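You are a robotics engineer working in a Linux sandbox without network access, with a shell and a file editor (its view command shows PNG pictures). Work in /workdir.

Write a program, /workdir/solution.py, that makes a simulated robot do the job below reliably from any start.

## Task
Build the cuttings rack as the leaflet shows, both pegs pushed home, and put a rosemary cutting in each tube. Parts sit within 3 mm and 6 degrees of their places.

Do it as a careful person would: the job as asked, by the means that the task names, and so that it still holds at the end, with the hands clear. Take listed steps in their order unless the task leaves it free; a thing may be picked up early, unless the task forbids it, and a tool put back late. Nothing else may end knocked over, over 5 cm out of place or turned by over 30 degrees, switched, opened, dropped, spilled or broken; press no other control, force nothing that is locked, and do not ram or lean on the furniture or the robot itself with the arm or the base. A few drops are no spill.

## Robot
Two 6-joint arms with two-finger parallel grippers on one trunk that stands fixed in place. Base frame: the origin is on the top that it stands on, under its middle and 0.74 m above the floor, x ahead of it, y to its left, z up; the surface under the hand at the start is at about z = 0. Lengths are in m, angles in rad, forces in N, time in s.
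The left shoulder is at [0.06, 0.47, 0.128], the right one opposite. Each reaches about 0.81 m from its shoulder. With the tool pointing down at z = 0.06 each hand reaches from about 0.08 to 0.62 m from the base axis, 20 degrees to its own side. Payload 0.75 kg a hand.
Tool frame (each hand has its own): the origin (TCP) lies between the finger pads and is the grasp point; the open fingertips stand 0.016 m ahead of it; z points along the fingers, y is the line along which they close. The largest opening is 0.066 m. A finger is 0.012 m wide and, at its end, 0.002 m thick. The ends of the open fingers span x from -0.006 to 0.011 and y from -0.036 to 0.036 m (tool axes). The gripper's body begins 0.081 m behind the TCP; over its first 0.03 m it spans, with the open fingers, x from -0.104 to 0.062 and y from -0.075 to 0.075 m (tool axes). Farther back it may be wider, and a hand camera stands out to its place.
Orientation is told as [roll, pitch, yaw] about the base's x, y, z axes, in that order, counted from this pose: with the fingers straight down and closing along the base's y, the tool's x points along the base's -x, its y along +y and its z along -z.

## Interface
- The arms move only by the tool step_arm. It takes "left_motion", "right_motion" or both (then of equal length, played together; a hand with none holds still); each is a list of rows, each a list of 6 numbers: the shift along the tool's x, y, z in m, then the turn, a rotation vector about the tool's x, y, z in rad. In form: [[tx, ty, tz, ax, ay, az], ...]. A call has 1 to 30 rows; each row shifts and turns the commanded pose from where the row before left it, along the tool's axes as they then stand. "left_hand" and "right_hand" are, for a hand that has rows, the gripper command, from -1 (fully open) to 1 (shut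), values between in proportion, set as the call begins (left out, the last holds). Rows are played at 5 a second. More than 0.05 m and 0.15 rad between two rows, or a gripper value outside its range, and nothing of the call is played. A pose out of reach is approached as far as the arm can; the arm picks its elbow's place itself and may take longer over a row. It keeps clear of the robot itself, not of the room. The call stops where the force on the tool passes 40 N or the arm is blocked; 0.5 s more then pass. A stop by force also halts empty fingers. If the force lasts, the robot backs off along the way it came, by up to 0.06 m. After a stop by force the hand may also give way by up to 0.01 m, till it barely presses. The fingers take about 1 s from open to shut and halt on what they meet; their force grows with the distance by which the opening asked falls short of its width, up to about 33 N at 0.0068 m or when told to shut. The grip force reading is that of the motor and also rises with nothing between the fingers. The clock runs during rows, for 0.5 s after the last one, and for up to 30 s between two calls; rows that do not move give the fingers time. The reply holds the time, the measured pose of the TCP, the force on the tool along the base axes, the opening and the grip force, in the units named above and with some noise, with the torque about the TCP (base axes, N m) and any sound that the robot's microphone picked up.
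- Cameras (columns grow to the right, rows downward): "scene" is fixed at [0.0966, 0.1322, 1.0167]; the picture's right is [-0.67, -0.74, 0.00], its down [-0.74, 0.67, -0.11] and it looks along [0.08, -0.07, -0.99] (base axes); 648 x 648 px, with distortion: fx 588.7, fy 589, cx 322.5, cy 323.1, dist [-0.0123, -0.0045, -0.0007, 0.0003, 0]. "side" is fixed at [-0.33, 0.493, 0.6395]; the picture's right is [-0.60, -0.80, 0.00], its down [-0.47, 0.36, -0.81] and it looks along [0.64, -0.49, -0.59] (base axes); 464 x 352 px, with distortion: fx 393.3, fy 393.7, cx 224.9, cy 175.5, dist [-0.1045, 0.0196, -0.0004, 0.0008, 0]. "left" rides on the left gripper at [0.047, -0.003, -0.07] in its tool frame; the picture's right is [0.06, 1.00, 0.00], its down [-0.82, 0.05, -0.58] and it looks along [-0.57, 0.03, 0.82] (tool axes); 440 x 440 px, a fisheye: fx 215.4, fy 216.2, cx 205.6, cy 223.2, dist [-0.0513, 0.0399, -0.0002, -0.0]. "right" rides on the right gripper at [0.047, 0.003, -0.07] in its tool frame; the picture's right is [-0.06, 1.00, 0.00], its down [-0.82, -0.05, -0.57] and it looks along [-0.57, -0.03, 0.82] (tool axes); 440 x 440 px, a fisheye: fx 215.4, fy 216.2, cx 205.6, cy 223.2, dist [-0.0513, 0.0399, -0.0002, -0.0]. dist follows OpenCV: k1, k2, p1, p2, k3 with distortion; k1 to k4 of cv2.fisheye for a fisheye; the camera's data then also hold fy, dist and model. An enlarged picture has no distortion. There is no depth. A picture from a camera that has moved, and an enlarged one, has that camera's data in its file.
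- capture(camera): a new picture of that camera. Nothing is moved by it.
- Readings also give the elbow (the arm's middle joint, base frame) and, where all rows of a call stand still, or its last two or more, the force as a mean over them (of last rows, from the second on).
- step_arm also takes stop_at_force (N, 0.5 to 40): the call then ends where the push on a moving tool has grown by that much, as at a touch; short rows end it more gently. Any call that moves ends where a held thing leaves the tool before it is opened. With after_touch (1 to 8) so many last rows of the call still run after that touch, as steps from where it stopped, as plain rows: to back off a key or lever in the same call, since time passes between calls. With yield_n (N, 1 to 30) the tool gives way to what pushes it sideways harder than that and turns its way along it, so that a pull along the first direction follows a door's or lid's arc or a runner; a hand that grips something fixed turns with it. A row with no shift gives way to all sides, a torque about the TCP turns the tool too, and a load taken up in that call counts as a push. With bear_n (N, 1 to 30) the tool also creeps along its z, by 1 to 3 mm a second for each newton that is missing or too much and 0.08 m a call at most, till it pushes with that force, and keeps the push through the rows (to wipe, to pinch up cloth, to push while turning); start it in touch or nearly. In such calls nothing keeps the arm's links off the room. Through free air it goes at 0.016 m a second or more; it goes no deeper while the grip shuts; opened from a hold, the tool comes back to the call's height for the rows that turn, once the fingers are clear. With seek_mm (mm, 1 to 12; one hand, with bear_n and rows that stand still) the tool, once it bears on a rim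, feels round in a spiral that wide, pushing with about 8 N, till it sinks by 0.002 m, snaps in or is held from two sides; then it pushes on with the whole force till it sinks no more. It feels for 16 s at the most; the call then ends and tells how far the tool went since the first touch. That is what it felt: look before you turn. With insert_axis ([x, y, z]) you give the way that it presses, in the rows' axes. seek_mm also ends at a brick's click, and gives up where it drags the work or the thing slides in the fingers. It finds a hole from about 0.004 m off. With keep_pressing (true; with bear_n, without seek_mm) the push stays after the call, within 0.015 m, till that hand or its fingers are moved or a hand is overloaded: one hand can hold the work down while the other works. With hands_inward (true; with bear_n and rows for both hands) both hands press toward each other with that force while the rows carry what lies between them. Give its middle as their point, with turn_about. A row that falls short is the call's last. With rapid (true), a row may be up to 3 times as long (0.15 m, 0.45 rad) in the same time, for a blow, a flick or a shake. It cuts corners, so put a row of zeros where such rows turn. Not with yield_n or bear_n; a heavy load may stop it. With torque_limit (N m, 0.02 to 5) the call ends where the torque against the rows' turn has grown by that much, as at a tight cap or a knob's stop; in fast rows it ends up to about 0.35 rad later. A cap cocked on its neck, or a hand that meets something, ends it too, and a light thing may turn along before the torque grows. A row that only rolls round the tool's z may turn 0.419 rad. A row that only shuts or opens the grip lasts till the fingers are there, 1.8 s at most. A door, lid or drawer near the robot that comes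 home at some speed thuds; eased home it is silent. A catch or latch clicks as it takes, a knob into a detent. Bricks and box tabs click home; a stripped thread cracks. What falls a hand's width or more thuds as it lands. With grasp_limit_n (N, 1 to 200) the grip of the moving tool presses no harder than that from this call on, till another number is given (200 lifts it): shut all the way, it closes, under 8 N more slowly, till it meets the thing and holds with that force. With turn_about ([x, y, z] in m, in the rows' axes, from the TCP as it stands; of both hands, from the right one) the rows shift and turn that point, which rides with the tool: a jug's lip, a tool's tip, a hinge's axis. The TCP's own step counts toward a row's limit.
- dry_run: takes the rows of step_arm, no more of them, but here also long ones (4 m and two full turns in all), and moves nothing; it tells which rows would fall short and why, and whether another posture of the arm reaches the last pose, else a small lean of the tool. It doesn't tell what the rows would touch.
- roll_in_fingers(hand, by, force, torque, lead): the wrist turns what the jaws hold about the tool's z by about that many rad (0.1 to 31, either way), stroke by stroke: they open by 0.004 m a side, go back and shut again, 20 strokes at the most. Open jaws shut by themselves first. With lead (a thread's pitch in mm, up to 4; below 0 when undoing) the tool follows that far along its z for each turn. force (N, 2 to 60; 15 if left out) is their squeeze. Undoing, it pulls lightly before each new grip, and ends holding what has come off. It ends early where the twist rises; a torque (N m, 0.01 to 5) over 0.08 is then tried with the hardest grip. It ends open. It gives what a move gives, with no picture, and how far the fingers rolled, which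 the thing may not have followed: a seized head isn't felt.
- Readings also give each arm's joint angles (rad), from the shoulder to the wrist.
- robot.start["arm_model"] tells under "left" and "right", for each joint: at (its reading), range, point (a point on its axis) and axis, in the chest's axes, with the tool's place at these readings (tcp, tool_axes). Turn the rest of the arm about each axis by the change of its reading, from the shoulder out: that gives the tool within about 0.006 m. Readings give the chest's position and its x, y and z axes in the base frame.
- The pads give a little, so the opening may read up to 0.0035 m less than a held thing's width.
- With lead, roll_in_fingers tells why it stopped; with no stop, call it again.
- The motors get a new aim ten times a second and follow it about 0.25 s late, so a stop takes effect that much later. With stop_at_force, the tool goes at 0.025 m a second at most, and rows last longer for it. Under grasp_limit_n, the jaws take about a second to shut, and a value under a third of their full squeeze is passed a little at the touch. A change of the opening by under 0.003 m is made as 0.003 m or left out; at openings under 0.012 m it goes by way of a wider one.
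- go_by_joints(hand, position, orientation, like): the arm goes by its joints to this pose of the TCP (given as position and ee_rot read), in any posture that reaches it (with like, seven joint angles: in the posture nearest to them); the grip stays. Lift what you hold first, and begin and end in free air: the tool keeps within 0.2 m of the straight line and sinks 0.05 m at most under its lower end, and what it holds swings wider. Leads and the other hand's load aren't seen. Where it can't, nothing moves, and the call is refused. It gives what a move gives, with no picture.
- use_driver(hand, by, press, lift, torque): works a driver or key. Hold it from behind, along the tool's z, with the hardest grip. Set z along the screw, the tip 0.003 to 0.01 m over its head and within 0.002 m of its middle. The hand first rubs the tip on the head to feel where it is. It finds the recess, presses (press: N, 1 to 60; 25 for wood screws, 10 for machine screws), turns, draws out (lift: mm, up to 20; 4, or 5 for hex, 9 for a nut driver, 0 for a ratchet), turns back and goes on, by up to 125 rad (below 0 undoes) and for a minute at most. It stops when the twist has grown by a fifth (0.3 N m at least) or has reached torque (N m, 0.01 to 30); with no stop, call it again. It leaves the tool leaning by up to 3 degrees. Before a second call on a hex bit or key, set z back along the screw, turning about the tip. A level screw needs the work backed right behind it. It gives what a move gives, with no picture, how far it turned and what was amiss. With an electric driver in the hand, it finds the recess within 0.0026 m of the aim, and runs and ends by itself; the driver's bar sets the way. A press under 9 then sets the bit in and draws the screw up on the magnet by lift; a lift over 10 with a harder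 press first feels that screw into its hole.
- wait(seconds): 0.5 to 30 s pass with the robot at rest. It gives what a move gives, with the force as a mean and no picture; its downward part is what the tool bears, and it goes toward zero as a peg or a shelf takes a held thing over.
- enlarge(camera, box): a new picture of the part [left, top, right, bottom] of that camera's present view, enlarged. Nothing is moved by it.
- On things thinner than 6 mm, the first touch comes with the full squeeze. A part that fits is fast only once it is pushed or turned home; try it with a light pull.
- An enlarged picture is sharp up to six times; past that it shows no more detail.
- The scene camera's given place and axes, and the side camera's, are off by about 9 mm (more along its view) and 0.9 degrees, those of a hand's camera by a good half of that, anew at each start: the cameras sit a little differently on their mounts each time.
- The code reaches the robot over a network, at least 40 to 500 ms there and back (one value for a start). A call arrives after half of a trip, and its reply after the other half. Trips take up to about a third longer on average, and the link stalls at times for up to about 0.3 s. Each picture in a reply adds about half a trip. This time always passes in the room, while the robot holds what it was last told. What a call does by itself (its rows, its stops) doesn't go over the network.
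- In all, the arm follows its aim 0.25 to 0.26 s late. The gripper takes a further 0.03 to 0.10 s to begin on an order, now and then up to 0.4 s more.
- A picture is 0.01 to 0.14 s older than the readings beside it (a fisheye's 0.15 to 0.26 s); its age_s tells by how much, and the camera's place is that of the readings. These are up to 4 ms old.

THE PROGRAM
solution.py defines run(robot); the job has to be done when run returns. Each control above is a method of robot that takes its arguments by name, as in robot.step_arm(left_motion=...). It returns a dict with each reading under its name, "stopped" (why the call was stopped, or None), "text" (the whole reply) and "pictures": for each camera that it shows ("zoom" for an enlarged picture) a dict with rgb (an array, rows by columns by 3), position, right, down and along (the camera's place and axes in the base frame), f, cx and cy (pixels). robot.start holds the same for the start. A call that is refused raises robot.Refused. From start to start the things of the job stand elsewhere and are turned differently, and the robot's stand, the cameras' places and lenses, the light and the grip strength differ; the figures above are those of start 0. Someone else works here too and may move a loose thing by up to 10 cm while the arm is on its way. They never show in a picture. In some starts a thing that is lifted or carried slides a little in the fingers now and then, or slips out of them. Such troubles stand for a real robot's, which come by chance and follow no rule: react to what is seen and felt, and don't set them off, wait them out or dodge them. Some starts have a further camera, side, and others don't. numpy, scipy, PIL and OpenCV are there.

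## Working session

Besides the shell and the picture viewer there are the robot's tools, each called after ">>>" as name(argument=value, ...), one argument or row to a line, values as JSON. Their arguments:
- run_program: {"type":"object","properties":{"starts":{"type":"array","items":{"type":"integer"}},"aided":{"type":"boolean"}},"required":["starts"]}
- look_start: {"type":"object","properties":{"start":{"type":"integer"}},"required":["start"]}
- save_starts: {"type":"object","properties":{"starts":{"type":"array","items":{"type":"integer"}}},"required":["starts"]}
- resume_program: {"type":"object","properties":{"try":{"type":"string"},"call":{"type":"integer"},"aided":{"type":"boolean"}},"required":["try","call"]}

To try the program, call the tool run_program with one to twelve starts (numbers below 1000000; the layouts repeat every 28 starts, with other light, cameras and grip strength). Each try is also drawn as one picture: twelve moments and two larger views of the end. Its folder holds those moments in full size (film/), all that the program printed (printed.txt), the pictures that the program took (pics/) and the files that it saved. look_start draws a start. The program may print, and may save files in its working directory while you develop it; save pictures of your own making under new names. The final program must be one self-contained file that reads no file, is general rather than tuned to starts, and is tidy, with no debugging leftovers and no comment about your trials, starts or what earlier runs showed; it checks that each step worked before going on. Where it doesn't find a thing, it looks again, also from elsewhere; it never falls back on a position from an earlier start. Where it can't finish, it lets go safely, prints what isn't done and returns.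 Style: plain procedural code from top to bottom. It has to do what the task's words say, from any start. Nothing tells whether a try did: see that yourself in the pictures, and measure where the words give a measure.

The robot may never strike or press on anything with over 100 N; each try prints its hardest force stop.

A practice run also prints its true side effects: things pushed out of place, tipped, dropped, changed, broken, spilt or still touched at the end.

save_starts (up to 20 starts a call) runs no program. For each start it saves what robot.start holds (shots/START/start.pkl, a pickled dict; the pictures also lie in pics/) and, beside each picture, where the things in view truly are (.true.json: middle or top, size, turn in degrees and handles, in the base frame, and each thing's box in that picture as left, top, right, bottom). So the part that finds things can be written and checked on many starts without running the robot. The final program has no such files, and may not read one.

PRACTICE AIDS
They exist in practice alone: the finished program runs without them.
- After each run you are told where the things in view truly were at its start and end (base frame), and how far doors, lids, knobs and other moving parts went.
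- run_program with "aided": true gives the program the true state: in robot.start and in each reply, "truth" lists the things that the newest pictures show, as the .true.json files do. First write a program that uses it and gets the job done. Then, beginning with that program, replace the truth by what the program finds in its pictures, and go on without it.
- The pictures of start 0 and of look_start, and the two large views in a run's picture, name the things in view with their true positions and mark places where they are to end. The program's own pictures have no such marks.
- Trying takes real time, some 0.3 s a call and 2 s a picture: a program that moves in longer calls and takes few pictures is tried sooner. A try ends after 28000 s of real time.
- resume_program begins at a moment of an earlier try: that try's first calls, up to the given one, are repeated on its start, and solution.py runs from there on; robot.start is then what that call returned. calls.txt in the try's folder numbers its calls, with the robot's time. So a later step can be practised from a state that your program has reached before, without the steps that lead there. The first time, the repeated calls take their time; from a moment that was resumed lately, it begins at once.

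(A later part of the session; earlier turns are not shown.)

View /workdir/runs/035_start135/film.png

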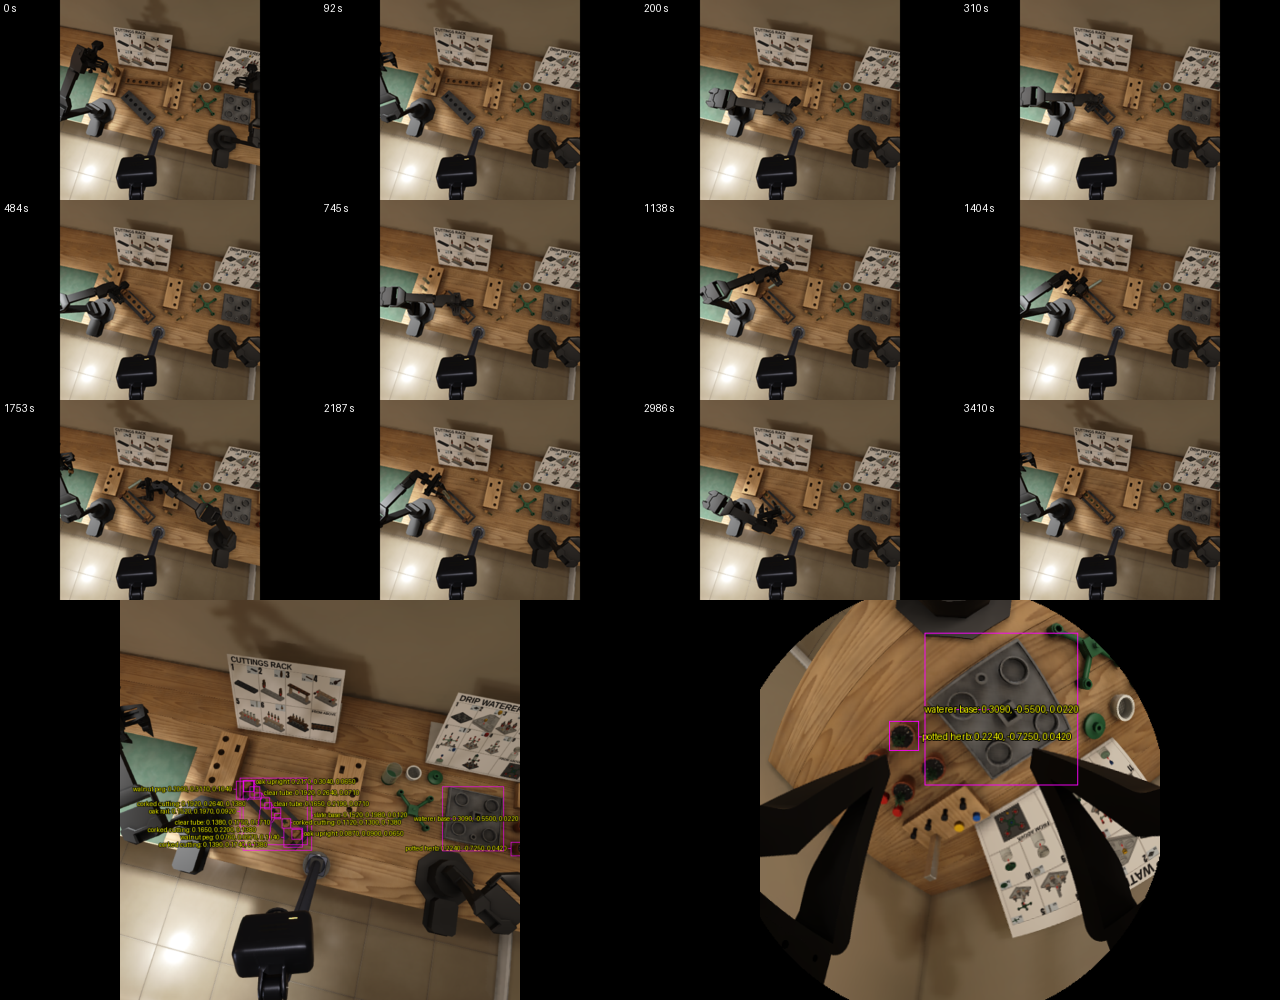

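```bash
cd /workdir && sed -n 420,800p solution.py
```

```text
    """The visible edges of each view (picture, shape, things in the way), and how their pixels move with x.

    place(x) gives the camera's and the shape's pose for each view; x counts in units of its expected spread.
    """
    moved, found = [place(x + 0.01 * change) for change in np.eye(len(x))], []
    for k, ((pic, shape, others), (camera, T)) in enumerate(zip(views, place(x))):
        points, pixels, normals = visible_edges(pic, camera, shape, T, others)
        if len(points):
            slope = [(to_pixel(pic, apply(inv(m[k][0]) @ m[k][1], points)) - pixels) / 0.01 for m in moved]
            found.append(Record(pic=pic, pixels=pixels, normals=normals, slope=np.stack(slope, -1)))
    return found


def search(views, place, x, count=1200):
    """Coarse fit: a shrinking cloud of guesses is scored against ever sharper edge maps."""
    rng, found = np.random.default_rng(0), linearise(views, place, x)
    total = sum(len(edges.pixels) for edges in found)
    if total < 15:
        return x
    for edges in found:
        keep = np.linspace(0, len(edges.pixels) - 1, int(np.ceil(len(edges.pixels) * min(1, 300 / total)))).astype(int)
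        edges.pixels, edges.slope = edges.pixels[keep], edges.slope[keep]
        edges.index = direction_index(edges.normals[keep])
    slope = np.vstack([edges.slope for edges in found])
    gains, axes = np.linalg.eigh(np.einsum("nij,nik->jk", slope, slope) / len(slope))
    cloud = best = np.vstack([np.zeros(len(x)), rng.normal(size=(3 * count, len(x)))])
    for blur in [b for b in (8, 5, 5, 3, 3, 2, 2, 1, 1) if b <= max(1, np.sqrt(gains.sum()) / 2.5)]:
        score = -0.002 * ((cloud + x) ** 2).sum(1)
        for edges in found:
            maps = edge_maps(edges.pic, blur)
            at = edges.pixels + 0.5 + (cloud @ edges.slope.reshape(-1, len(x)).T).reshape(len(cloud), -1, 2)
            at = np.clip(at, 0, np.array(maps.shape[:0:-1]) - 1).astype(int)
            score += maps[edges.index, at[..., 1], at[..., 0]].sum(1) / len(slope)
        best = cloud[np.argsort(-score)[:count // 30]]
        jitter = rng.normal(size=(count, len(x))) * np.minimum(0.7 * blur / np.sqrt(np.abs(gains) + 1e-9), 0.5) @ axes.T
        parents = best[rng.integers(len(best), size=count)]
        cloud = np.vstack([best, parents + jitter * rng.uniform(0.3, 1.2, (count, 1))])
    return x + best[0]


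def contrasts(image, edges, steps):
    """How fast an image changes at the steps along each edge point's normal."""
    normals = edges.normals[:, None]
    line = edges.pixels[:, None] + np.r_[steps[0] - 0.5, steps, steps[-1] + 0.5][:, None] * normals
    profile = sum(sample(image, line + along * normals[..., ::-1] * [1, -1]) for along in (-1.5, 0, 1.5)) / 3
    contrast = np.sqrt(((profile[:, 2:] - profile[:, :-2]) ** 2).mean(2))
    a, b, c = contrast[:, :-2], contrast[:, 1:-1], contrast[:, 2:]
    return ((b >= a) & (b > c)) * b, steps[1:-1] + np.clip(0.25 * (a - c) / np.minimum(a - 2 * b + c, -1e-9), -1, 1)


def edge_offsets(edges, window):
    """Along each normal: how far off the likeliest edge within the window lies, and its strength.

    The edge is picked by tone, then located in linear light, where blur does not shift it.
    """
    if "linear" not in edges.pic.cache:
        edges.pic.cache["linear"] = cv2.GaussianBlur((edges.pic.rgb / np.float32(255)) ** 2, (0, 0), 0.6)
    steps, rows = np.arange(-np.ceil(2 * window) - 1, np.ceil(2 * window) + 1.5, 0.5), np.arange(len(edges.pixels))
    strength, rough = contrasts(tone(edges.pic), edges, steps)
    best = (strength / (strength + 0.4) * np.exp(-0.5 * (steps[1:-1] / window) ** 2)).argmax(1)
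    peak, fine = contrasts(edges.pic.cache["linear"], edges, steps)
    rough = rough[rows, best]
    peak *= np.abs(fine - rough[:, None]) < 1
    return np.where(peak.max(1) > 0, fine[rows, peak.argmax(1)], rough), strength[rows, best]


def polish(views, place, x, windows=(3, 2, 1.5, 1.0)):
    """Fine fit by robust least squares. Gives x, its covariance and the share of the edges that truly show."""
    result = Record(x=x, covariance=np.eye(len(x)), support=0.0, count=0)
    for window in windows:
        found = linearise(views, place, x)
        if not found:
            break
        A = np.vstack([np.einsum("ni,nij->nj", edges.normals, edges.slope) for edges in found])
        offset, strength = np.hstack([edge_offsets(edges, window) for edges in found])
        step, sureness = np.zeros(len(x)), strength ** 2 / (strength ** 2 + 0.03)
        for _ in range(4):
            weight = sureness / (1 + ((offset - A @ step) / (0.6 * window)) ** 2) ** 2 / 2.25
            covariance = np.linalg.inv((A.T * weight) @ A + np.eye(len(x)))
            step = covariance @ (A.T @ (weight * offset) - x)
        x = x + step
        support = np.mean(strength ** 2 / (strength ** 2 + 0.02) * np.exp(-((offset - A @ step) / 0.9) ** 2))
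        result = Record(x=x, covariance=covariance, support=support, count=len(offset))
    return result


# ---------------------------------------------------------------- keeping clear

WIDEST, BODY_MARGIN = 0.066, 0.003
GRID_LOW, GRID_STEP, GRID_SIZE = np.array([0.18, -0.6, 0.005]), 0.01, (55, 115, 29)


def standing(job, but=()):
    """The parts whose place on the table or in the rack is known."""
    return [part for part in job.parts if part.state in ("loose", "set") and not any(part is other for other in but)]


def solids(job, but=()):
    return [(part.shape, part.pose) for part in standing(job, but)]


def arm_balls(arm, q, opening, load=None):
    """Balls (x, y, z, radius) that cover the arm; load is a held part's shape and its pose in the tool."""
    tool, joints = tool_pose(arm, q), apply(small(arm.errors[6:12]), chain(arm, q + arm.errors[:6])[2])
    sets = [(FINGER_BALLS, T) for T in finger_poses(tool, opening)] + [(GRIPPER_BALLS, tool)]
    if load:
        sets.append((np.insert(np.vstack([load[0].points[::12], load[0].corners[::7]]), 3, 0, 1), tool @ load[1]))
    links = np.vstack([np.linspace(joints[0], joints[2], 8)[5:], np.linspace(joints[2], joints[3], 8)[1:-1]])
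    return np.vstack([np.column_stack([apply(T, balls[:, :3]), balls[:, 3]]) for balls, T in sets]
                     + [np.column_stack([links, [0.035] * 7 + [0.047] * 2])])


def robot_body(job):
    return [(SHAPES["mast"], job.mast)] + [(ARM_STAND, shifted(job.mast, arm.shoulder * [1, 1, 0])) for arm in job.arms]


def gaps(job, balls, but=()):
    """For each ball, its distance from the table, from the known things and from unknown clutter."""
    centres, radii, known = balls[:, :3], balls[:, 3], np.full(len(balls), 0.03)
    things = [(*thing, 0.0) for thing in solids(job, but)] + [(*thing, BODY_MARGIN) for thing in robot_body(job)]
    for shape, T, margin in things:
        local = apply(inv(T), centres)
        near = np.maximum(shape.low - local, local - shape.high).max(1) < radii + 0.03
        if near.any():
            known[near] = np.minimum(known[near], outside(shape.solids, local[near]) - radii[near] - margin)
    clutter = map_coordinates(job.clutter, ((centres - GRID_LOW) / GRID_STEP).T, order=1, cval=1.0) - radii
    return centres[:, 2] - radii, known, clutter


def path_length(arm, a, b):
    """How many rows a move takes at full pace."""
    A, B = chain(arm, a)[0], chain(arm, b)[0]
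    turn = max(norm(rotvec(A[:3, :3].T @ B[:3, :3])), np.abs(b - a).max())
    return max(norm(B[:3, 3] - A[:3, 3]) / 0.036, turn / 0.12)


def route(job, arm, goal):
    """Joint waypoints to the goal that keep the arm and its load clear, raised where that is needed."""
    rng, best = np.random.default_rng(0), (np.inf, None)
    load = arm.held and (arm.held.shape, arm.in_tool)
    for draw in range(60):
        lifts = rng.uniform([0, -0.6, -0.35, 0, -0.1, 0], [0, 0, 0.45, 0, 0.3, 0], (2, 6)) * min(1, draw / 15)
        points = [arm.q, *np.clip(lifts + [arm.q, goal], JOINT_LOW + 0.1, JOINT_HIGH)] if draw else [arm.q]
        legs = [(a, b, path_length(arm, a, b)) for a, b in zip(points, points[1:] + [goal])]
        cost = sum(length for _, _, length in legs)
        if cost < best[0]:
            path = [q for a, b, length in legs for q in np.linspace(a, b, int(2 * length) + 2)[1:]]
            table, known, clutter = gaps(job, np.vstack([arm_balls(arm, q, arm.opening, load) for q in path]))
            known, clutter = (gap.reshape(len(path), -1).min(1) for gap in (np.minimum(table, known), clutter))
            cost += 3e5 * (np.maximum(0, 0.022 - known) ** 2).sum() + 3e4 * (np.maximum(0, 0.02 - clutter) ** 2).sum()
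            best = min(best, (cost, points[1:] + [goal]), key=lambda option: option[0])
            if cost < 1.3 * path_length(arm, arm.q, goal) + 4:
                break
    return best[1]


# ---------------------------------------------------------------- moving

def read_pose(reply, arm):
    turn = Rotation.from_euler("xyz", reply[arm.name + "_ee_rot"]).as_matrix()
    return pose(turn @ DOWN, reply[arm.name + "_position"])


def note(job, reply):
    """Takes over the readings of a reply. The tool's pose is read more finely than the joints are."""
    for arm in job.arms:
        coarse, fine = np.delete(reply[arm.name + "_joint angles"], 2), plain_joints(arm, read_pose(reply, arm))
        arm.q = fine if np.abs(fine - coarse).max() < 0.1 else coarse
        arm.opening = reply[arm.name + "_opening"]
    return reply


def make_arm(start, name, side):
    arm = Record(name=name, side=side, shoulder=np.array([0.06, -0.47 * side, 0.128]), errors=np.zeros(18),
                 way=np.zeros(6), bias=np.zeros(6), held=None, in_tool=None, parked=False, anchored=False, stops=[])
    arm.q = arm.aim = arm.command = plain_joints(arm, read_pose(start, arm))
    arm.opening = start[name + "_opening"]
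    arm.mount = inv(read_pose(start, arm)) @ make_picture(start["pictures"][name]).camera
    return arm


def timed(arm, waypoints, pace):
    """One set of joint angles for each row along the waypoints, easing in and out."""
    fine = np.vstack([waypoints[:1]] + [np.linspace(a, b, 5)[1:] for a, b in zip(waypoints, waypoints[1:])])
    marks = np.cumsum([0] + [path_length(arm, a, b) + 1e-9 for a, b in zip(fine, fine[1:])])
    count = int(marks[-1] / pace) + 3
    speed = np.minimum(np.minimum(np.arange(count) + 0.7, np.arange(count)[::-1] + 0.4) / 2, 1)
    at = np.cumsum([0, *speed]) / speed.sum() * marks[-1]
    return np.column_stack([np.interp(at, marks, column) for column in fine.T])


def rows_to(arm, command):
    """The rows that take the arm's command to new joint angles."""
    count = int(path_length(arm, arm.command, command) / 1.2) + 1
    poses = [chain(arm, q)[0] for q in np.linspace(arm.command, command, count + 1)]
    arm.command = command
    steps = [inv(A) @ B for A, B in zip(poses, poses[1:])]
    return [[*step[:3, 3].tolist(), *rotvec(step[:3, :3]).tolist()] for step in steps]


def play(job, arm, rows, **options):
    for first in range(0, len(rows), 30):
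        reply = note(job, job.robot.step_arm(**{arm.name + "_motion": rows[first:first + 30]}, **options))
        if reply["stopped"] or "out of reach" in reply["text"]:
            arm.aim, arm.command, arm.way, arm.bias, arm.anchored = arm.q, arm.q, np.zeros(6), np.zeros(6), False
            arm.stops.append(arm.q)
            raise Setback(f"the {arm.name} arm was stopped: {reply['stopped'] or 'out of reach'}")


def anchor(job, arm):
    """Sets the command by an absolute pose, as rows only tell changes."""
    command = arm.q + lead(arm, arm.q, 0)
    T = chain(arm, command)[0]
    try:
        note(job, job.robot.go_by_joints(hand=arm.name, position=T[:3, 3].tolist(),
                                         orientation=Rotation.from_matrix(T[:3, :3] @ DOWN).as_euler("xyz").tolist()))
        arm.command, arm.way, arm.bias, arm.anchored = command, np.zeros(6), np.zeros(6), True
    except job.robot.Refused:
        pass


def drive(job, arm, waypoints, pace=1.0, touching=False, **options):
    """Moves along joint waypoints. In free air, what the joints fall short by is made up for in the next move."""
    path, rows = timed(arm, [arm.aim if touching else arm.q, *waypoints], pace), []
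    moving = np.abs(path - path[0]).max(0) > 0.001
    for q, ahead in zip(path, [*path[1:], path[-1]]):
        arm.way = moving * np.clip(arm.way + (ahead - q) / 0.001, -1, 1)
        rows += rows_to(arm, q + lead(arm, q, arm.way) + arm.bias)
    arm.aim, arm.parked = path[-1], False
    play(job, arm, rows + [[0.0] * 6], **options)
    if not touching:
        arm.bias = np.clip(arm.bias + 0.6 * np.abs(arm.way) * (arm.aim - arm.q), -0.04, 0.04)


def straight(arm, A, B):
    """Joint waypoints along the straight line from tool pose A to B."""
    count = int(norm(B[:3, 3] - A[:3, 3]) / 0.015 + norm(rotvec(A[:3, :3].T @ B[:3, :3])) / 0.15) + 1
    waypoints = [joints_for(arm, between(A, B, (k + 1) / count)) for k in range(count)]
    if any(q is None or np.abs(q - last).max() > 1 for q, last in zip(waypoints, [arm.q, *waypoints])):
        raise Setback(f"the {arm.name} arm cannot follow a straight line there")
    return waypoints


def slide(job, arm, T, pace=0.4, touching=False, **options):
    """Moves the tool in a straight line."""
    drive(job, arm, straight(arm, tool_pose(arm, arm.aim if touching else arm.q), T), pace, touching, **options)


def set_fingers(job, arm, opening, **options):
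    play(job, arm, [[0.0] * 6], **{arm.name + "_hand": float(1 - 2 * min(opening, WIDEST) / WIDEST)}, **options)


def park(job, arm):
    """Takes the arm out to its own side, clear of the work and of the scene camera's view."""
    if not arm.parked:
        aside = pose(rz(-0.6 * arm.side) @ DOWN, (0.25, -0.6 * arm.side, 0.32))
        drive(job, arm, route(job, arm, plain_joints(arm, aside)))
        if not arm.anchored:
            anchor(job, arm)
        arm.parked = True


def travel(job, arm, q):
    """Takes the arm to a posture through free air, once the other arm is out of the way."""
    if q is None:
        raise Setback(f"the {arm.name} arm does not reach there")
    for other in job.arms:
        if other is not arm:
            park(job, other)
    if not arm.anchored:
        anchor(job, arm)
    drive(job, arm, route(job, arm, q))


# ---------------------------------------------------------------- taking pictures

def hand_picture(job, arm, around=None, radius=None):
    """A picture from the hand, whole or enlarged around a point, with the camera's calibrated pose."""
    if radius is None:
        pic = make_picture(job.robot.capture(camera=arm.name)["pictures"][arm.name])
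    else:
        lens = Record(**{**vars(job.lenses[arm.name]), "camera": tool_pose(arm) @ arm.mount})
        half = float(np.clip(radius * lens.focus[0] / norm(around - lens.camera[:3, 3]), 40, 140))
        middle = np.clip(project(lens, around), half, np.array(lens.rgb.shape[1::-1]) - half)
        box = [int(v) for v in (*(middle - half), *(middle + half))]
        pic = make_picture(job.robot.enlarge(camera=arm.name, box=box)["pictures"]["zoom"])
    pic.q, pic.opening = arm.q, arm.opening
    return seat(arm, pic)


def seat(arm, pic):
    """Gives a hand's picture the camera pose that the calibration tells, and the fingers in front of it."""
    pic.camera = tool_pose(arm, pic.q) @ arm.mount
    pic.blinds = [(FINGER_SHAPE, T) for T in finger_poses(inv(arm.mount), pic.opening - 0.001)]
    return pic


def scene_picture(job):
    """The scene camera's view with both arms aside, joined from four enlarged pictures."""
    for arm in job.arms:
        park(job, arm)
    lens = job.lenses["scene"]
    height, width = lens.rgb.shape[:2]
    whole = Record(rgb=np.zeros((2 * height, 2 * width, 3), np.float32), focus=2 * lens.focus, centre=2 * lens.centre,
                   model=None, dist=None, camera=lens.camera, blinds=[], cache={})
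    weights = np.zeros_like(whole.rgb[..., :1]) + 1e-6
    for left, top in ((0, 0), (0.47, 0), (0, 0.47), (0.47, 0.47)):
        box = [int(v) for v in (left * width, top * height, (left + 0.53) * width, (top + 0.53) * height)]
        tile = make_picture(job.robot.enlarge(camera="scene", box=box)["pictures"]["zoom"])
        scale = whole.focus / tile.focus
        warp = np.column_stack([np.diag(scale), whole.centre - scale * tile.centre])
        fade = np.outer(*(np.minimum(np.arange(n), np.arange(n)[::-1]) for n in tile.rgb.shape[:2])).astype(np.float32)
        fade = cv2.warpAffine(fade, warp, (2 * width, 2 * height))[..., None]
        whole.rgb += fade * cv2.warpAffine(tile.rgb, warp, (2 * width, 2 * height), flags=cv2.INTER_CUBIC,
                                           borderMode=cv2.BORDER_REPLICATE)
        weights += fade
    whole.rgb = (whole.rgb / weights).round().astype(np.uint8)
    return whole


# ---------------------------------------------------------------- finding things

def middle_of(shape, T):
    return apply(T, (shape.low + shape.high) / 2)


def size_of(shape):
    return norm(shape.high - shape.low) / 2


def views_of(pics, things, others, margin=0.02):
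    """A view for each picture and each thing (shape, pose), with whatever may hide that thing."""
    return [(cut_out(pic, middle_of(shape, T), size_of(shape) + margin), shape,
             [*others, *(other for other in things if other[1] is not T)]) for pic in pics for shape, T in things]


def fit_things(pics, things, others, spread, frame=None):
    """Fits things as one rigid body. spread is the doubt in shift and turn, along the axes of the frame."""
    frame = pose(p=middle_of(*things[0])) if frame is None else frame
    views = views_of(pics, things, others, 0.015 + 3 * max(spread[:3]))

    def change(x):
        return frame @ small(x * spread) @ inv(frame)

    def place(x):
        moved = change(x)
        return [(pic.camera, moved @ T) for pic in pics for _, T in things]

    fit = polish(views, place, search(views, place, np.zeros(6)))
    fit.change = change(fit.x)
    return fit


def doubt(across, height, tilt, turn):
    return np.array([across, across, height, tilt, tilt, turn])


def unexplained(pic, things):
    """A mask of the picture without the edges of the known things and without the print on the leaflet."""
    mask = np.ones(pic.rgb.shape[:2], np.float32)
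    for shape, T, edges in things:
        for pixel in project(pic, edges).round().astype(int).tolist():
            cv2.circle(mask, pixel, 2, 0, -1)
        if shape is SHAPES["leaflet"] and apply(inv(pic.camera) @ T, shape.corners)[:, 2].min() > 0.02:
            cv2.fillConvexPoly(mask, cv2.convexHull(project(pic, apply(T, shape.corners)).round().astype(np.int32)), 0)
    return mask


def sweep(pic, kind, spots, reach, known, rest=None):
    """Matches of a part that rests on the table, turned any way, within reach of the spots; the best come first."""
    shape, size, matches, given = SHAPES[kind], size_of(SHAPES[kind]), [], []
    known = [(other, T, apply(T, visible_edges(pic, pic.camera, other, T, [])[0])) for other, T in known]
    for spot in spots:
        near = cut_out(pic, spot, reach + size, 0.003 if size > 0.1 else 0.0012)
        half = int(reach * near.focus[0] / norm(spot - near.camera[:3, 3])) + 1
        maps = np.pad(edge_maps(near, 2) * unexplained(near, known), ((0, 0), (half, half), (half, half)))
        windows = np.lib.stride_tricks.sliding_window_view(maps, (2 * half + 1,) * 2, (1, 2))
        for turn in [0.0] if kind in ("tank", "mast") else np.arange(0, 2 * np.pi, 0.075 if size > 0.1 else 0.17):
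            T = pose(rz(turn), spot) @ (RESTS[kind] if rest is None else rest)
            points, pixels, normals = visible_edges(near, near.camera, shape, T, [])
            if len(points) > 0.15 * len(shape.points):
```

```bash
cd /workdir && ls runs/035_start135 runs/035_start135/film; ls runs/035_start135/pics | wc -l; head -30 runs/035_start135/calls.txt | cut -c1-200; cat runs/035_start135/printed.txt | head -40
```

```text
runs/035_start135:
calls.txt
film
film.png
pics
printed.txt
solution.py

runs/035_start135/film:
00_0s.png
01_92s.png
02_200s.png
03_310s.png
04_484s.png
05_745s.png
06_1138s.png
07_1404s.png
08_1753s.png
09_2187s.png
10_2986s.png
11_3410s.png
908
1 3.1 s step_arm
2 4.1 s go_by_joints
3 7.1 s step_arm
4 8.1 s go_by_joints
5 8.3 s enlarge
6 8.8 s enlarge
7 9.3 s enlarge
8 9.8 s enlarge
9 43.4 s step_arm
10 43.7 s capture
11 47.6 s step_arm
12 47.9 s capture
13 53.0 s step_arm
14 53.3 s capture
15 59.5 s step_arm
16 59.7 s capture
17 64.9 s step_arm
18 65.2 s capture
19 69.0 s step_arm
20 69.3 s capture
21 73.5 s step_arm
22 73.8 s capture
23 78.5 s step_arm
24 78.8 s capture
25 91.6 s step_arm
26 92.5 s step_arm
27 97.5 s step_arm
28 97.8 s capture
29 101.3 s step_arm
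30 101.6 s capture
Setback: the tube does not go in
Setback: the tube cannot be set in from this grip
Setback: the tube is not where it was
Setback: the tube has moved
Setback: a cutting does not sit in its place
Setback: the cutting has moved
Setback: the fingers did not close on the cutting
Setback: the fingers did not close on the cutting
Setback: the cutting is not where it was
Setback: the left arm was stopped: stopped in row 2 (left hand): the held thing left the tool; the commanded pose is now the measured one
Setback: a tube does not sit in its place
Setback: the tube has moved
Setback: the tube has met something short of its place
Setback: the tube has met something short of its place
Setback: the tube has met something short of its place
Setback: the tube has met something short of its place
Setback: the tube does not go in
Setback: the tube cannot be set in from this grip
Setback: the cutting is not where it was
The rack is built and planted.
```

```bash
cd /workdir && sed -n 800,1210p solution.py
```

```text
            if len(points) > 0.15 * len(shape.points):
                every = slice(None, None, len(points) // 90 + 1)
                score = windows[direction_index(normals[every]), *(pixels[every, ::-1].T + 0.5).astype(int)].mean(0)
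                row, column = np.unravel_index(score.argmax(), score.shape)
                middle = apply(T, points).mean(0)
                moved = on_plane(near, project(near, middle) + [column - half, row - half], middle[2])
                matches.append((score.max(), shifted(T, moved - middle)))
    for _, T in sorted(matches, key=lambda match: -match[0]):
        ends = apply(T, [shape.low, shape.high])
        if all(norm(other - ends).max() > 0.3 * size for other in given):
            given.append(ends)
            yield T


def grid(low, high, step, z=0.0):
    """Spots that cover a rectangle."""
    xs, ys = (np.linspace(a, b, 2 * int(np.ceil((b - a) / step)) + 1)[1::2] for a, b in zip(low, high))
    return [np.array([x, y, z]) for x in xs for y in ys]


def lying(kind, turn, height):
    """A part's pose when it lies with its middle over the origin."""
    return shifted(pose(turn), UP * height - turn @ middle_of(SHAPES[kind], np.eye(4)))


PLATES = ("base", "cutting holder", "tube holder", "rail")
RESTS = {kind: np.eye(4) for kind in (*PLATES, "leaflet", "tank", "mast")}
RESTS.update({kind: lying(kind, ry(np.pi / 2), height)
              for kind, height in (("upright", 0.008), ("peg", 0.01), ("tube", 0.0125), ("cutting", 0.0145))})
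OTHER_RESTS = {"upright": [lying("upright", ry(np.pi / 2) @ rz(np.pi / 2), 0.023), np.eye(4)], "tube": [np.eye(4)]}
STOCKED = {("tube holder", "upright"): [(30, 60, 24)], ("cutting holder", "upright"): [(-30, 60, 34)],
           ("tube holder", "tube"): [(-30, y, 4) for y in STOCK],
           ("cutting holder", "cutting"): [(30, y, 50) for y in STOCK]}
ON_HOLDERS = {"peg": RESTS["peg"], "upright": pose(p=-0.016 * UP)}
# A row of holes also matches when it is one hole off.
PITCHES = {"base": (52, 0, 0), "rail": (52, 0, 0), "tube holder": (0, 60, 0), "cutting holder": (0, 60, 0)}
WANTED = {**dict.fromkeys(("leaflet", *PLATES, "tank"), 1), "upright": 2, "peg": 2, "tube": 4, "cutting": 4}
# The share of a part's edges that must show: to find it anew, and to bear it out where it is known to be.
TO_FIND = {**dict.fromkeys(PLATES, 0.6), "leaflet": 0.3, "tank": 0.45, "upright": 0.48, "peg": 0.53, "tube": 0.36,
           "cutting": 0.45}
TO_SEE = {**dict.fromkeys(PLATES, 0.48), "leaflet": 0.24, "tank": 0.36, "upright": 0.32, "peg": 0.4, "tube": 0.2,
          "cutting": 0.28}
TABLE, BEHIND = ((-0.05, -0.6), (0.63, 0.6)), ((0.45, -0.25), (0.7, 0.35))


def rests_of(kind):
    return [RESTS[kind], *OTHER_RESTS.get(kind, [])]


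def chroma(pic):
    """How much redder and how much bluer than green each pixel is, counted from the colour of the table."""
    if "chroma" not in pic.cache:
        value = np.log(cv2.GaussianBlur(pic.rgb.astype(np.float32), (0, 0), 0.8) + 4)
        tint = value[..., ::2] - value[..., 1:2]
        pixels = project(pic, np.array(grid((0.05, -0.3), (0.45, 0.45), 0.01)))
        pixels = pixels[in_picture(pic, pixels)]
        table = sample(tint, pixels[None])[0] if len(pixels) > 20 else tint.reshape(-1, 2)
        warm = table[:, 0] - table[:, 1]
        pic.cache["chroma"] = tint - np.median(table[warm >= np.median(warm)], 0)
    return pic.cache["chroma"]


def greenery(pic):
    red, blue = np.moveaxis(chroma(pic), 2, 0)
    return np.clip((-red - 0.5 * np.maximum(blue, 0) - 0.15) / 0.15, 0, 1)


def leafy(pic, T, others):
    """How well the colours bear out a cutting at T: green where its leaves are and none on its cork."""
    share = []
    for heights, radius in ((np.linspace(0.02, 0.048, 8), 0.004), (np.linspace(-0.004, 0.01, 4), 0.006)):
        points = apply(T, [(x * radius, y * radius, z) for z in heights for x, y in ((1, 0), (0, 1), (-1, 0), (0, -1))])
        seen = in_sight(pic, points, others)
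        share.append(sample(greenery(pic), project(pic, points[seen])[None]).mean() if seen.sum() > 5 else 0.3)
    return float(np.clip(share[0] / 0.35, 0, 1) * np.clip(1.3 - 2 * share[1], 0, 1))


def green_spots(pic):
    """Places on the table with about as much green as a cutting has."""
    green = cv2.morphologyEx((greenery(pic) > 0.5).astype(np.uint8), cv2.MORPH_CLOSE, np.ones((5, 5), np.uint8))
    _, _, stats, middles = cv2.connectedComponentsWithStats(green)
    spots = [(on_plane(pic, middle, 0.015), area) for middle, area in zip(middles[1:], stats[1:, 4])]
    return [spot * [1, 1, 0] for spot, area in spots if (spot[:2] > TABLE[0]).all() and (spot[:2] < TABLE[1]).all()
            and 4e-5 < area * (norm(spot - pic.camera[:3, 3]) / pic.focus[0]) ** 2 < 2.5e-3]


def collides(job, shape, T):
    """Whether a part at T would take up room that the table, the robot or a known part takes."""
    if apply(T, shape.corners)[:, 2].min() < -5 * job.height_doubt and size_of(shape) < 0.1:
        return True
    middle = (shape.low + shape.high) / 2
    points = apply(T, middle + 0.7 * (shape.points[::5] - middle))
    for other, at in solids(job) + robot_body(job):
        local = apply(inv(at), points)
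        inside = outside(other.solids, local) < 0
        if other.holes and other is not shape:
            inside &= outside(other.holes, local) > 0
        if inside.mean() > 0.25:
            return True
    return False


def appraise(job, pics, kind, T, spread, but=()):
    """Fits a part near T. Gives how well the pictures bear it out, and its pose."""
    fit = fit_things(pics, [(SHAPES[kind], T)], solids(job, but), spread)
    return fit.support * min(1, fit.count / 40), fit.change @ T


def guesses(job, pic, kind):
    """Batches of poses in which a part may be, from the likeliest to a search of the whole table."""
    holders = [part for part in standing(job) if part.kind.endswith("holder")]

    def best(count, spots, reach, rest=None):
        matches = sweep(pic, kind, spots, reach, solids(job), rest)
        matches = list(islice((T for T in matches if not collides(job, SHAPES[kind], T)), count))
        return matches + [T @ pose(p=way * np.array(PITCHES[kind])) for T in matches[:4] for way in (-MM, MM)
                          if kind in PITCHES]

    def tiles(area, step):
        return [spot for spot in grid(*area, step) if in_picture(pic, project(pic, spot))
                and (not pic.blinds or norm(spot - pic.camera[:3, 3]) < 0.42)]

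    yield ([part.pose for part in job.parts if part.kind == kind and part.state == "lost"]
           + [holder.pose @ pose(p=np.array(at) * MM) for holder in holders
              for at in STOCKED.get((holder.kind, kind), [])]
           + [job.base.pose @ spot.pose for spot in job.places if spot.kind == kind and spot.begun and not spot.part])
    if kind == "leaflet":
        yield best(1, grid(*BEHIND, 0.07), 0.035)
    elif kind == "tank":
        yield best(8, tiles(TABLE, 0.05), 0.025)
    else:
        if kind == "cutting":
            yield [T for spot in green_spots(pic) for T in best(4, [spot], 0.04)]
        if kind in ON_HOLDERS:
            tops = [apply(holder.pose, spot) for holder in holders
                    for spot in grid((-0.07, -0.13), (0.07, 0.13), 0.14, holder.shape.high[2])]
            yield best(6, tops, 0.07, ON_HOLDERS[kind])
        if not pic.blinds:
            yield best(8, tiles(TABLE, 0.17), 0.085)
        yield best(16, tiles(TABLE, 0.08), 0.04)


def make_part(kind, T):
    """A part is loose, held, set or lost."""
    return Record(kind=kind, shape=SHAPES[kind], pose=T, state="loose")


def loose(job, kind):
    return [part for part in job.parts if part.kind == kind and part.state == "loose"]


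def missing(job, kind):
    return sum(part.kind == kind and part.state != "lost" for part in job.parts) < WANTED[kind]


def trust(job, pics, kind, T):
    """How far to trust a new find: not in another part's room, less where one was lost, a cutting only by its green."""
    shape = SHAPES[kind]
    if collides(job, shape, T):
        return 0.0
    lost = [middle_of(shape, part.pose) for part in job.parts if part.kind == kind and part.state == "lost"]
    green = np.median([leafy(pic, T, solids(job)) for pic in pics]) if kind == "cutting" else 1.0
    return green * 0.9 ** sum(norm(middle_of(shape, T) - spot) < 0.015 for spot in lost)


def find(job, pic, kind, batches=None):
    """Adds the missing parts of a kind that the picture shows, going through so many batches of guesses."""
    shape = SHAPES[kind]
    for batch in islice(guesses(job, pic, kind), batches) if missing(job, kind) else ():
        spread = doubt(0.003, job.height_doubt, 0.003, 0.04 if size_of(shape) > 0.1 else 0.08)
        fits = [appraise(job, [pic], kind, T, spread) for T in batch if not collides(job, shape, T)]
        for score, T in sorted([(score * trust(job, [pic], kind, T), T) for score, T in fits], key=lambda fit: -fit[0]):
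            if score > TO_FIND[kind] and not collides(job, shape, T):
                job.parts.append(make_part(kind, T))
                if not missing(job, kind):
                    return


def what_is_new(pic, before):
    """The picture with all that has not changed since an earlier one blurred away."""
    now, then = (np.log(cv2.GaussianBlur(seen.rgb.astype(np.float32), (0, 0), 1.5) + 8) for seen in (pic, before))
    changed = np.abs(now - then - np.median(now - then, (0, 1))).max(2) > 0.2
    mask = cv2.GaussianBlur(cv2.dilate(np.float32(changed), np.ones((9, 9))), (0, 0), 3)[..., None]
    rgb = mask * pic.rgb + (1 - mask) * cv2.GaussianBlur(pic.rgb, (0, 0), 8)
    return Record(**{**vars(pic), "rgb": rgb.astype(np.uint8), "cache": {}})


def likeness(pic, shape, T):
    """A quick score of how well a picture shows a shape at T."""
    _, pixels, normals = visible_edges(pic, pic.camera, shape, T, [])
    columns, rows = (pixels.T + 0.5).astype(int)
    return edge_maps(pic, 3)[direction_index(normals), rows, columns].sum() / (len(pixels) + 20)


def locate(job, pics, kind, matches, eye):
    """Fits a part that looks like one of the matches from the eye, but may lean or lie higher. Gives score and pose."""
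    shape, starts = SHAPES[kind], []
    for T in matches * (1200 // len(matches)):
        middle, tip = middle_of(shape, T), rot(job.rng.normal(size=3) * [0.45, 0.45, 0.1] * job.rng.random())
        lift = (eye - middle) / (eye - middle)[2] * job.rng.uniform(0, 0.07)
        starts.append(pose(tip, middle + lift) @ pose(p=-middle) @ T)
    starts.sort(key=lambda T: -sum(likeness(pic, shape, T) for pic in pics))
    fits = [appraise(job, pics, kind, T, doubt(0.003, 0.003, 0.12, 0.1)) for T in starts[:12]]
    return max([(score * trust(job, pics, kind, T), T) for score, T in fits], key=lambda fit: fit[0])


def level_scene_camera(job, pic):
    """Corrects the scene camera's height and tilt, from the big flat parts all lying on one table."""
    plates, given = standing(job), pic.camera
    tops = [apply(part.pose, UP * part.shape.high[2]) for part in plates]
    views = [(cut_out(pic, top, 0.18), part.shape, [(SHAPES["mast"], job.mast)]) for part, top in zip(plates, tops)]
    table = np.median([part.pose[2, 3] for part in plates])

    def place(x):
        turn, eye, placed = rot([0.016 * x[0], 0.016 * x[1], 0]), given[:3, 3] + UP * (0.006 * x[2] - table), []
        for part, top, own in zip(plates, tops, x[3:].reshape(-1, 3)):
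            ray, height = turn @ (top - given[:3, 3]), part.shape.high[2]
            spot = eye + ray * (height - eye[2]) / ray[2] + [*0.002 * own[:2], -height]
            placed.append((pose(turn @ given[:3, :3], eye), pose(rz(heading(part.pose) + 0.01 * own[2]), spot)))
        return placed

    fit = polish(views, place, np.zeros(3 + 3 * len(plates)), (3, 2, 2, 1.5, 1, 1))
    for part, (camera, T) in zip(plates, place(fit.x)):
        part.pose, pic.camera = T, camera
    job.lenses["scene"].camera, job.height_doubt = pic.camera, 0.001


def find_mast(job, pic):
    """Notes where the picture shows the foot of the robot's own mast, as all places count from that picture."""
    for T in islice(sweep(pic, "mast", [np.zeros(3)], 0.035, []), 1):
        score, T = appraise(job, [pic], "mast", T, doubt(0.003, 0.0005, 0.001, 0.001))
        job.mast = T if score > 0.4 else job.mast


# ---------------------------------------------------------------- calibrating

def camera_slope(arm, q):
    """How the tool's pose, in its own frame, changes with each of the arm's errors."""
    back = inv(tool_pose(arm, q))
    changes = [back @ tool_pose(arm, q, arm.errors + change) for change in 1e-4 * np.eye(18)]
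    return np.array([[*T[:3, 3], *rotvec(T[:3, :3])] for T in changes]).T / 1e-4


POSE_NOISE = np.diag([0.0004] * 3 + [0.0012] * 3) ** 2


def calibration_postures(job, arm, count, rng):
    """Postures that look at the base from above and that together tell the most about the arm's errors."""
    options = []
    for _ in range(3000):
        swing, lean, roll = rng.uniform([-0.3, -0.1, -np.pi], [1.9, 1.1, np.pi])
        turn = rz(arm.side * swing) @ ry(-lean) @ DOWN @ rz(roll)
        target = job.base.pose[:3, 3] + [rng.uniform(0, 0.08), -arm.side * rng.uniform(0, 0.2), 0]
        T = pose(turn, target - turn @ [-0.1, 0, 1] * rng.uniform(0.2, 0.34))
        q = joints_for(arm, T)
        if q is not None and strain(q) < 0.8 and T[2, 3] > 0.2 and len(options) < 80:
            _, known, _ = gaps(job, arm_balls(arm, q, WIDEST))
            if known.min() > 0.029 and T[0, 3] < 0.4:
                options.append((q, camera_slope(arm, q)))
    spread, chosen = np.diag(ARM_ERRORS ** 2), []
    for _ in range(min(count, len(options))):
        gains = [np.linalg.slogdet(J @ spread @ J.T + POSE_NOISE)[1] for _, J in options]
        q, J = options.pop(int(np.argmax(gains)))
        spread = spread - spread @ J.T @ np.linalg.solve(J @ spread @ J.T + POSE_NOISE, J @ spread)
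        chosen.append(q)
    ordered = [arm.q]
    while chosen:
        ordered.append(chosen.pop(int(np.argmin([path_length(arm, ordered[-1], q) for q in chosen]))))
    return ordered[1:]


def fit_mount(arm, pics):
    """Finds where the camera sits on the hand, from how it sees the fingertips."""
    shape, spread = fingertip_shape(pics[0].opening), doubt(0.0045, 0.0045, 0.007, 0.007)
    views = [(Record(**{**vars(pic), "blinds": []}), shape, []) for pic in pics]

    def place(x):
        return [(arm.mount @ small(x * spread), np.eye(4))] * len(views)

    fit = polish(views, place, search(views, place, np.zeros(6)))
    arm.mount = place(fit.x)[0][0]
    return fit.support


def learn_from(job, arm, pic):
    """One Kalman step on the arm's errors, from where a picture shows the big parts. Tells whether it fitted."""
    J, tool = camera_slope(arm, pic.q), tool_pose(arm, pic.q)
    root = np.linalg.cholesky(J @ arm.spread @ J.T + POSE_NOISE)
    things = [(part.shape, part.pose) for part in standing(job) if part.kind in PLATES]
    others = solids(job)
    views = [(seat(arm, pic), shape, [other for other in others if other[1] is not T]) for shape, T in things]

    def place(x):
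        camera = tool @ small(root @ x) @ arm.mount
        return [(camera, T) for _, T in things]

    fit = polish(views, place, search(views, place, search(views, place, np.zeros(6)), 600))
    if fit.support < 0.5 or fit.count < 80 or norm(fit.x) > 7:
        return False
    gain = arm.spread @ J.T @ np.linalg.inv(root).T
    arm.errors = arm.errors + gain @ fit.x
    arm.spread = arm.spread - gain @ (np.eye(6) - fit.covariance) @ gain.T
    return True


def calibrate(job, arm):
    """Looks at the table from several postures and fits the arm's errors. Gives the pictures."""
    pics, rng = [], np.random.default_rng(0)
    for _ in range(3):
        for q in calibration_postures(job, arm, 8, rng):
            travel(job, arm, q)
            pics.append(hand_picture(job, arm))
        fit_mount(arm, pics)
        for _ in range(2):
            arm.spread = np.diag(ARM_ERRORS ** 2)
            good = [pic for pic in pics if learn_from(job, arm, pic)]
        if len(good) >= 6:
            return [seat(arm, pic) for pic in good]
    raise Setback(f"the {arm.name} hand's pictures do not match the table")


def free_depth(job, pic):
    """For each pixel, how far the view is known to be free: to the bare table, to a known part or not at all."""
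    light, (red, blue) = pic.rgb.max(2), np.moveaxis(chroma(pic), 2, 0)
    wood = (red > -0.1) & (blue < 0.14) & (light > 0.25 * np.percentile(light, 75))
    patch = np.ones((pic.rgb.shape[0] // 130 * 2 + 1,) * 2, np.uint8)
    depth = cv2.morphologyEx(9 * wood.astype(np.float32), cv2.MORPH_OPEN, patch)
    parts = [apply(inv(pic.camera) @ T, shape.corners) for shape, T in solids(job)]
    covers = [(norm(X).max() + GRID_STEP, X) for X in parts if X[:, 2].min() > 0.02]
    covers.sort(key=lambda cover: -cover[0])
    for far, X in covers + [(0.0, apply(T, shape.corners)) for shape, T in pic.blinds]:
        cv2.fillConvexPoly(depth, cv2.convexHull(to_pixel(pic, X).round().astype(np.int32)), far)
    return cv2.erode(cv2.morphologyEx(depth, cv2.MORPH_CLOSE, patch), np.ones((3, 3), np.uint8))


def map_clutter(job, pics):
    """Distances to whatever else stands on the table: all room that the pictures so far do not show to be free."""
    points = GRID_LOW + GRID_STEP * np.moveaxis(np.indices(GRID_SIZE), 0, -1).reshape(-1, 3)
    for pic in pics:
        pixels = project(pic, points)
        seen = in_picture(pic, pixels)
        free = free_depth(job, pic)[tuple(pixels[seen].round().astype(int).T[::-1])]
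        job.votes[seen] += (norm(points[seen] - pic.camera[:3, 3]) < free) * (1 if pic.blinds else 2)
    filled = np.logical_and.accumulate(job.votes.reshape(GRID_SIZE) < 2, 2)
    within, beyond = distance_transform_edt(filled) - 0.5, distance_transform_edt(~filled) - 0.5
    job.clutter = GRID_STEP * np.where(filled, -within, beyond)


def face_the_lettering(job, pics):
    """Turns the base's frame so that its lettered side, from which the leaflet shows the pegs going in, is at -y."""
    contrast = {-1: [], 1: []}
    for pic in pics:
        eye = apply(inv(job.base.pose), pic.camera[:3, 3])
        side = int(np.sign(eye[1]))
        face = np.array([(x, 0.045 * side, z) for x in np.arange(-0.07, 0.07, 0.001)
                         for z in np.arange(0.007, 0.018, 0.002)])
        points = apply(job.base.pose, face)
        seen = in_sight(pic, points, solids(job, [job.base]))
        if seen.mean() > 0.6 and side * unit(eye - face.mean(0))[1] > 0.3:
            light = sample(pic.rgb.mean(2, dtype=np.float32), project(pic, points[seen])[None]) + 10
            contrast[side].append(np.percentile(light, 92) / np.percentile(light, 25))
    near, far = (np.median(contrast[side] + [1.35]) for side in (-1, 1))
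    if far > near:
        job.base.pose = job.base.pose @ pose(rz(np.pi))


# ---------------------------------------------------------------- planning

def grip(width, closing, height, reach, lean, cost, aside=0.0, widest=66):
    """A way to hold a part. The fingers close at that height on its axis, or aside of it, and reach so far past it.

    They close along one of the part's axes; along x or y and with no lean they point along its -z.
    All in mm and degrees.
    """
    square = {"x": rz(np.pi / 2), "y": np.eye(3), "z": rx(np.pi / 2), "-z": rx(-np.pi / 2)}[closing] @ DOWN
    turn = square @ ry(np.radians(lean))
    pad = np.array([3.5 + aside, 0, 16 - reach]) * MM
    in_tool = inv(pose(turn, UP * height * MM - turn @ pad))
    return Record(width=width * MM, widest=widest * MM, pad=pad, in_tool=in_tool, cost=cost)


# Grips from which the hand's camera sees the place, grips that only shift a part, and the shut fingers on a peg's head.
LEANS, ACROSS, ENDS = range(-45, 91, 15), (-120, -105, -90, -75, -60, 60, 75, 90, 105, 120), ("z", "-z")
SETTING_GRIPS = {
    "upright": [grip(16, "x", 96, 13, lean, (lean / 50) ** 2) for lean in LEANS]
    + [grip(46, "y", 60, 3, lean, 3) for lean in LEANS if abs(lean) > 30],
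    "rail": [grip(50, "y", 8 + abs(lean) / 12, 4.5, lean, (lean / 35) ** 2) for lean in LEANS if lean < 60],
    "peg": [grip(20, "y", 15, 5.5, lean, ((abs(lean) - 90) / 40) ** 2 + 0.2 * (lean > 0))
            for lean in (*ACROSS, -45, 45)],
    "tube": [grip(25, "y", 110, 10 - abs(lean) / 20, lean, (lean / 70) ** 2) for lean in LEANS],
    "cutting": [grip(29, "y", 9.3, 5, lean, ((abs(lean) - 60) / 45) ** 2) for lean in (-45, -30, 60, 75, 90)],
}
SHIFTING_GRIPS = {
    "upright": [grip(46, "y", 50, 5 - abs(abs(lean) - 90) / 10, lean, 0) for lean in ACROSS] + SETTING_GRIPS["upright"],
    "rail": SETTING_GRIPS["rail"],
    "peg": SETTING_GRIPS["peg"] + [grip(28, axis, 14, -5.5, lean, 2.5) for axis in ENDS for lean in range(-30, 31, 15)]
    + [grip(28, axis, 14, 5, lean, 0.5, 12.5 + abs(lean) / 20) for axis in ENDS for lean in (-15, 0, 15)],
    "tube": [grip(25, "y", height, 6, lean, 0) for lean in ACROSS for height in (30, 62, 95)] + SETTING_GRIPS["tube"],
    "cutting": [grip(29, "y", 8, 4.5, lean, ((abs(lean) - 90) / 60) ** 2) for lean in (*ACROSS, -135, -45, 45, 135)]
    + [grip(24, axis, 2, reach, 0, cost, aside, 32) for axis in ENDS
       for reach, aside, cost in ((6.5, 10.2, 0.7), (5, -11, 1.5), (-3.5, 0, 3))]
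    + [grip(14, axis, 7, -10.4, 0, 6, 0, 24) for axis in ENDS],
}
PRESSES = [grip(0, "y", 28 + 6 * abs(np.sin(np.radians(lean))), 0, lean, ((lean + 45) / 45) ** 2)
           for lean in (-45, -60, -30, -75, -90, 45, 60, 75)]
TURNS = {"upright": 2, "rail": 2, "peg": 4, "tube": 24, "cutting": 24}
LOOK_BACK, HOVER = 0.06, 0.02


def make_place(kind, at, depth, mouth, into, turn=np.eye(3)):
    """A place in the base's frame. The part goes in by depth; its close fit begins at mouth, both in mm."""
```

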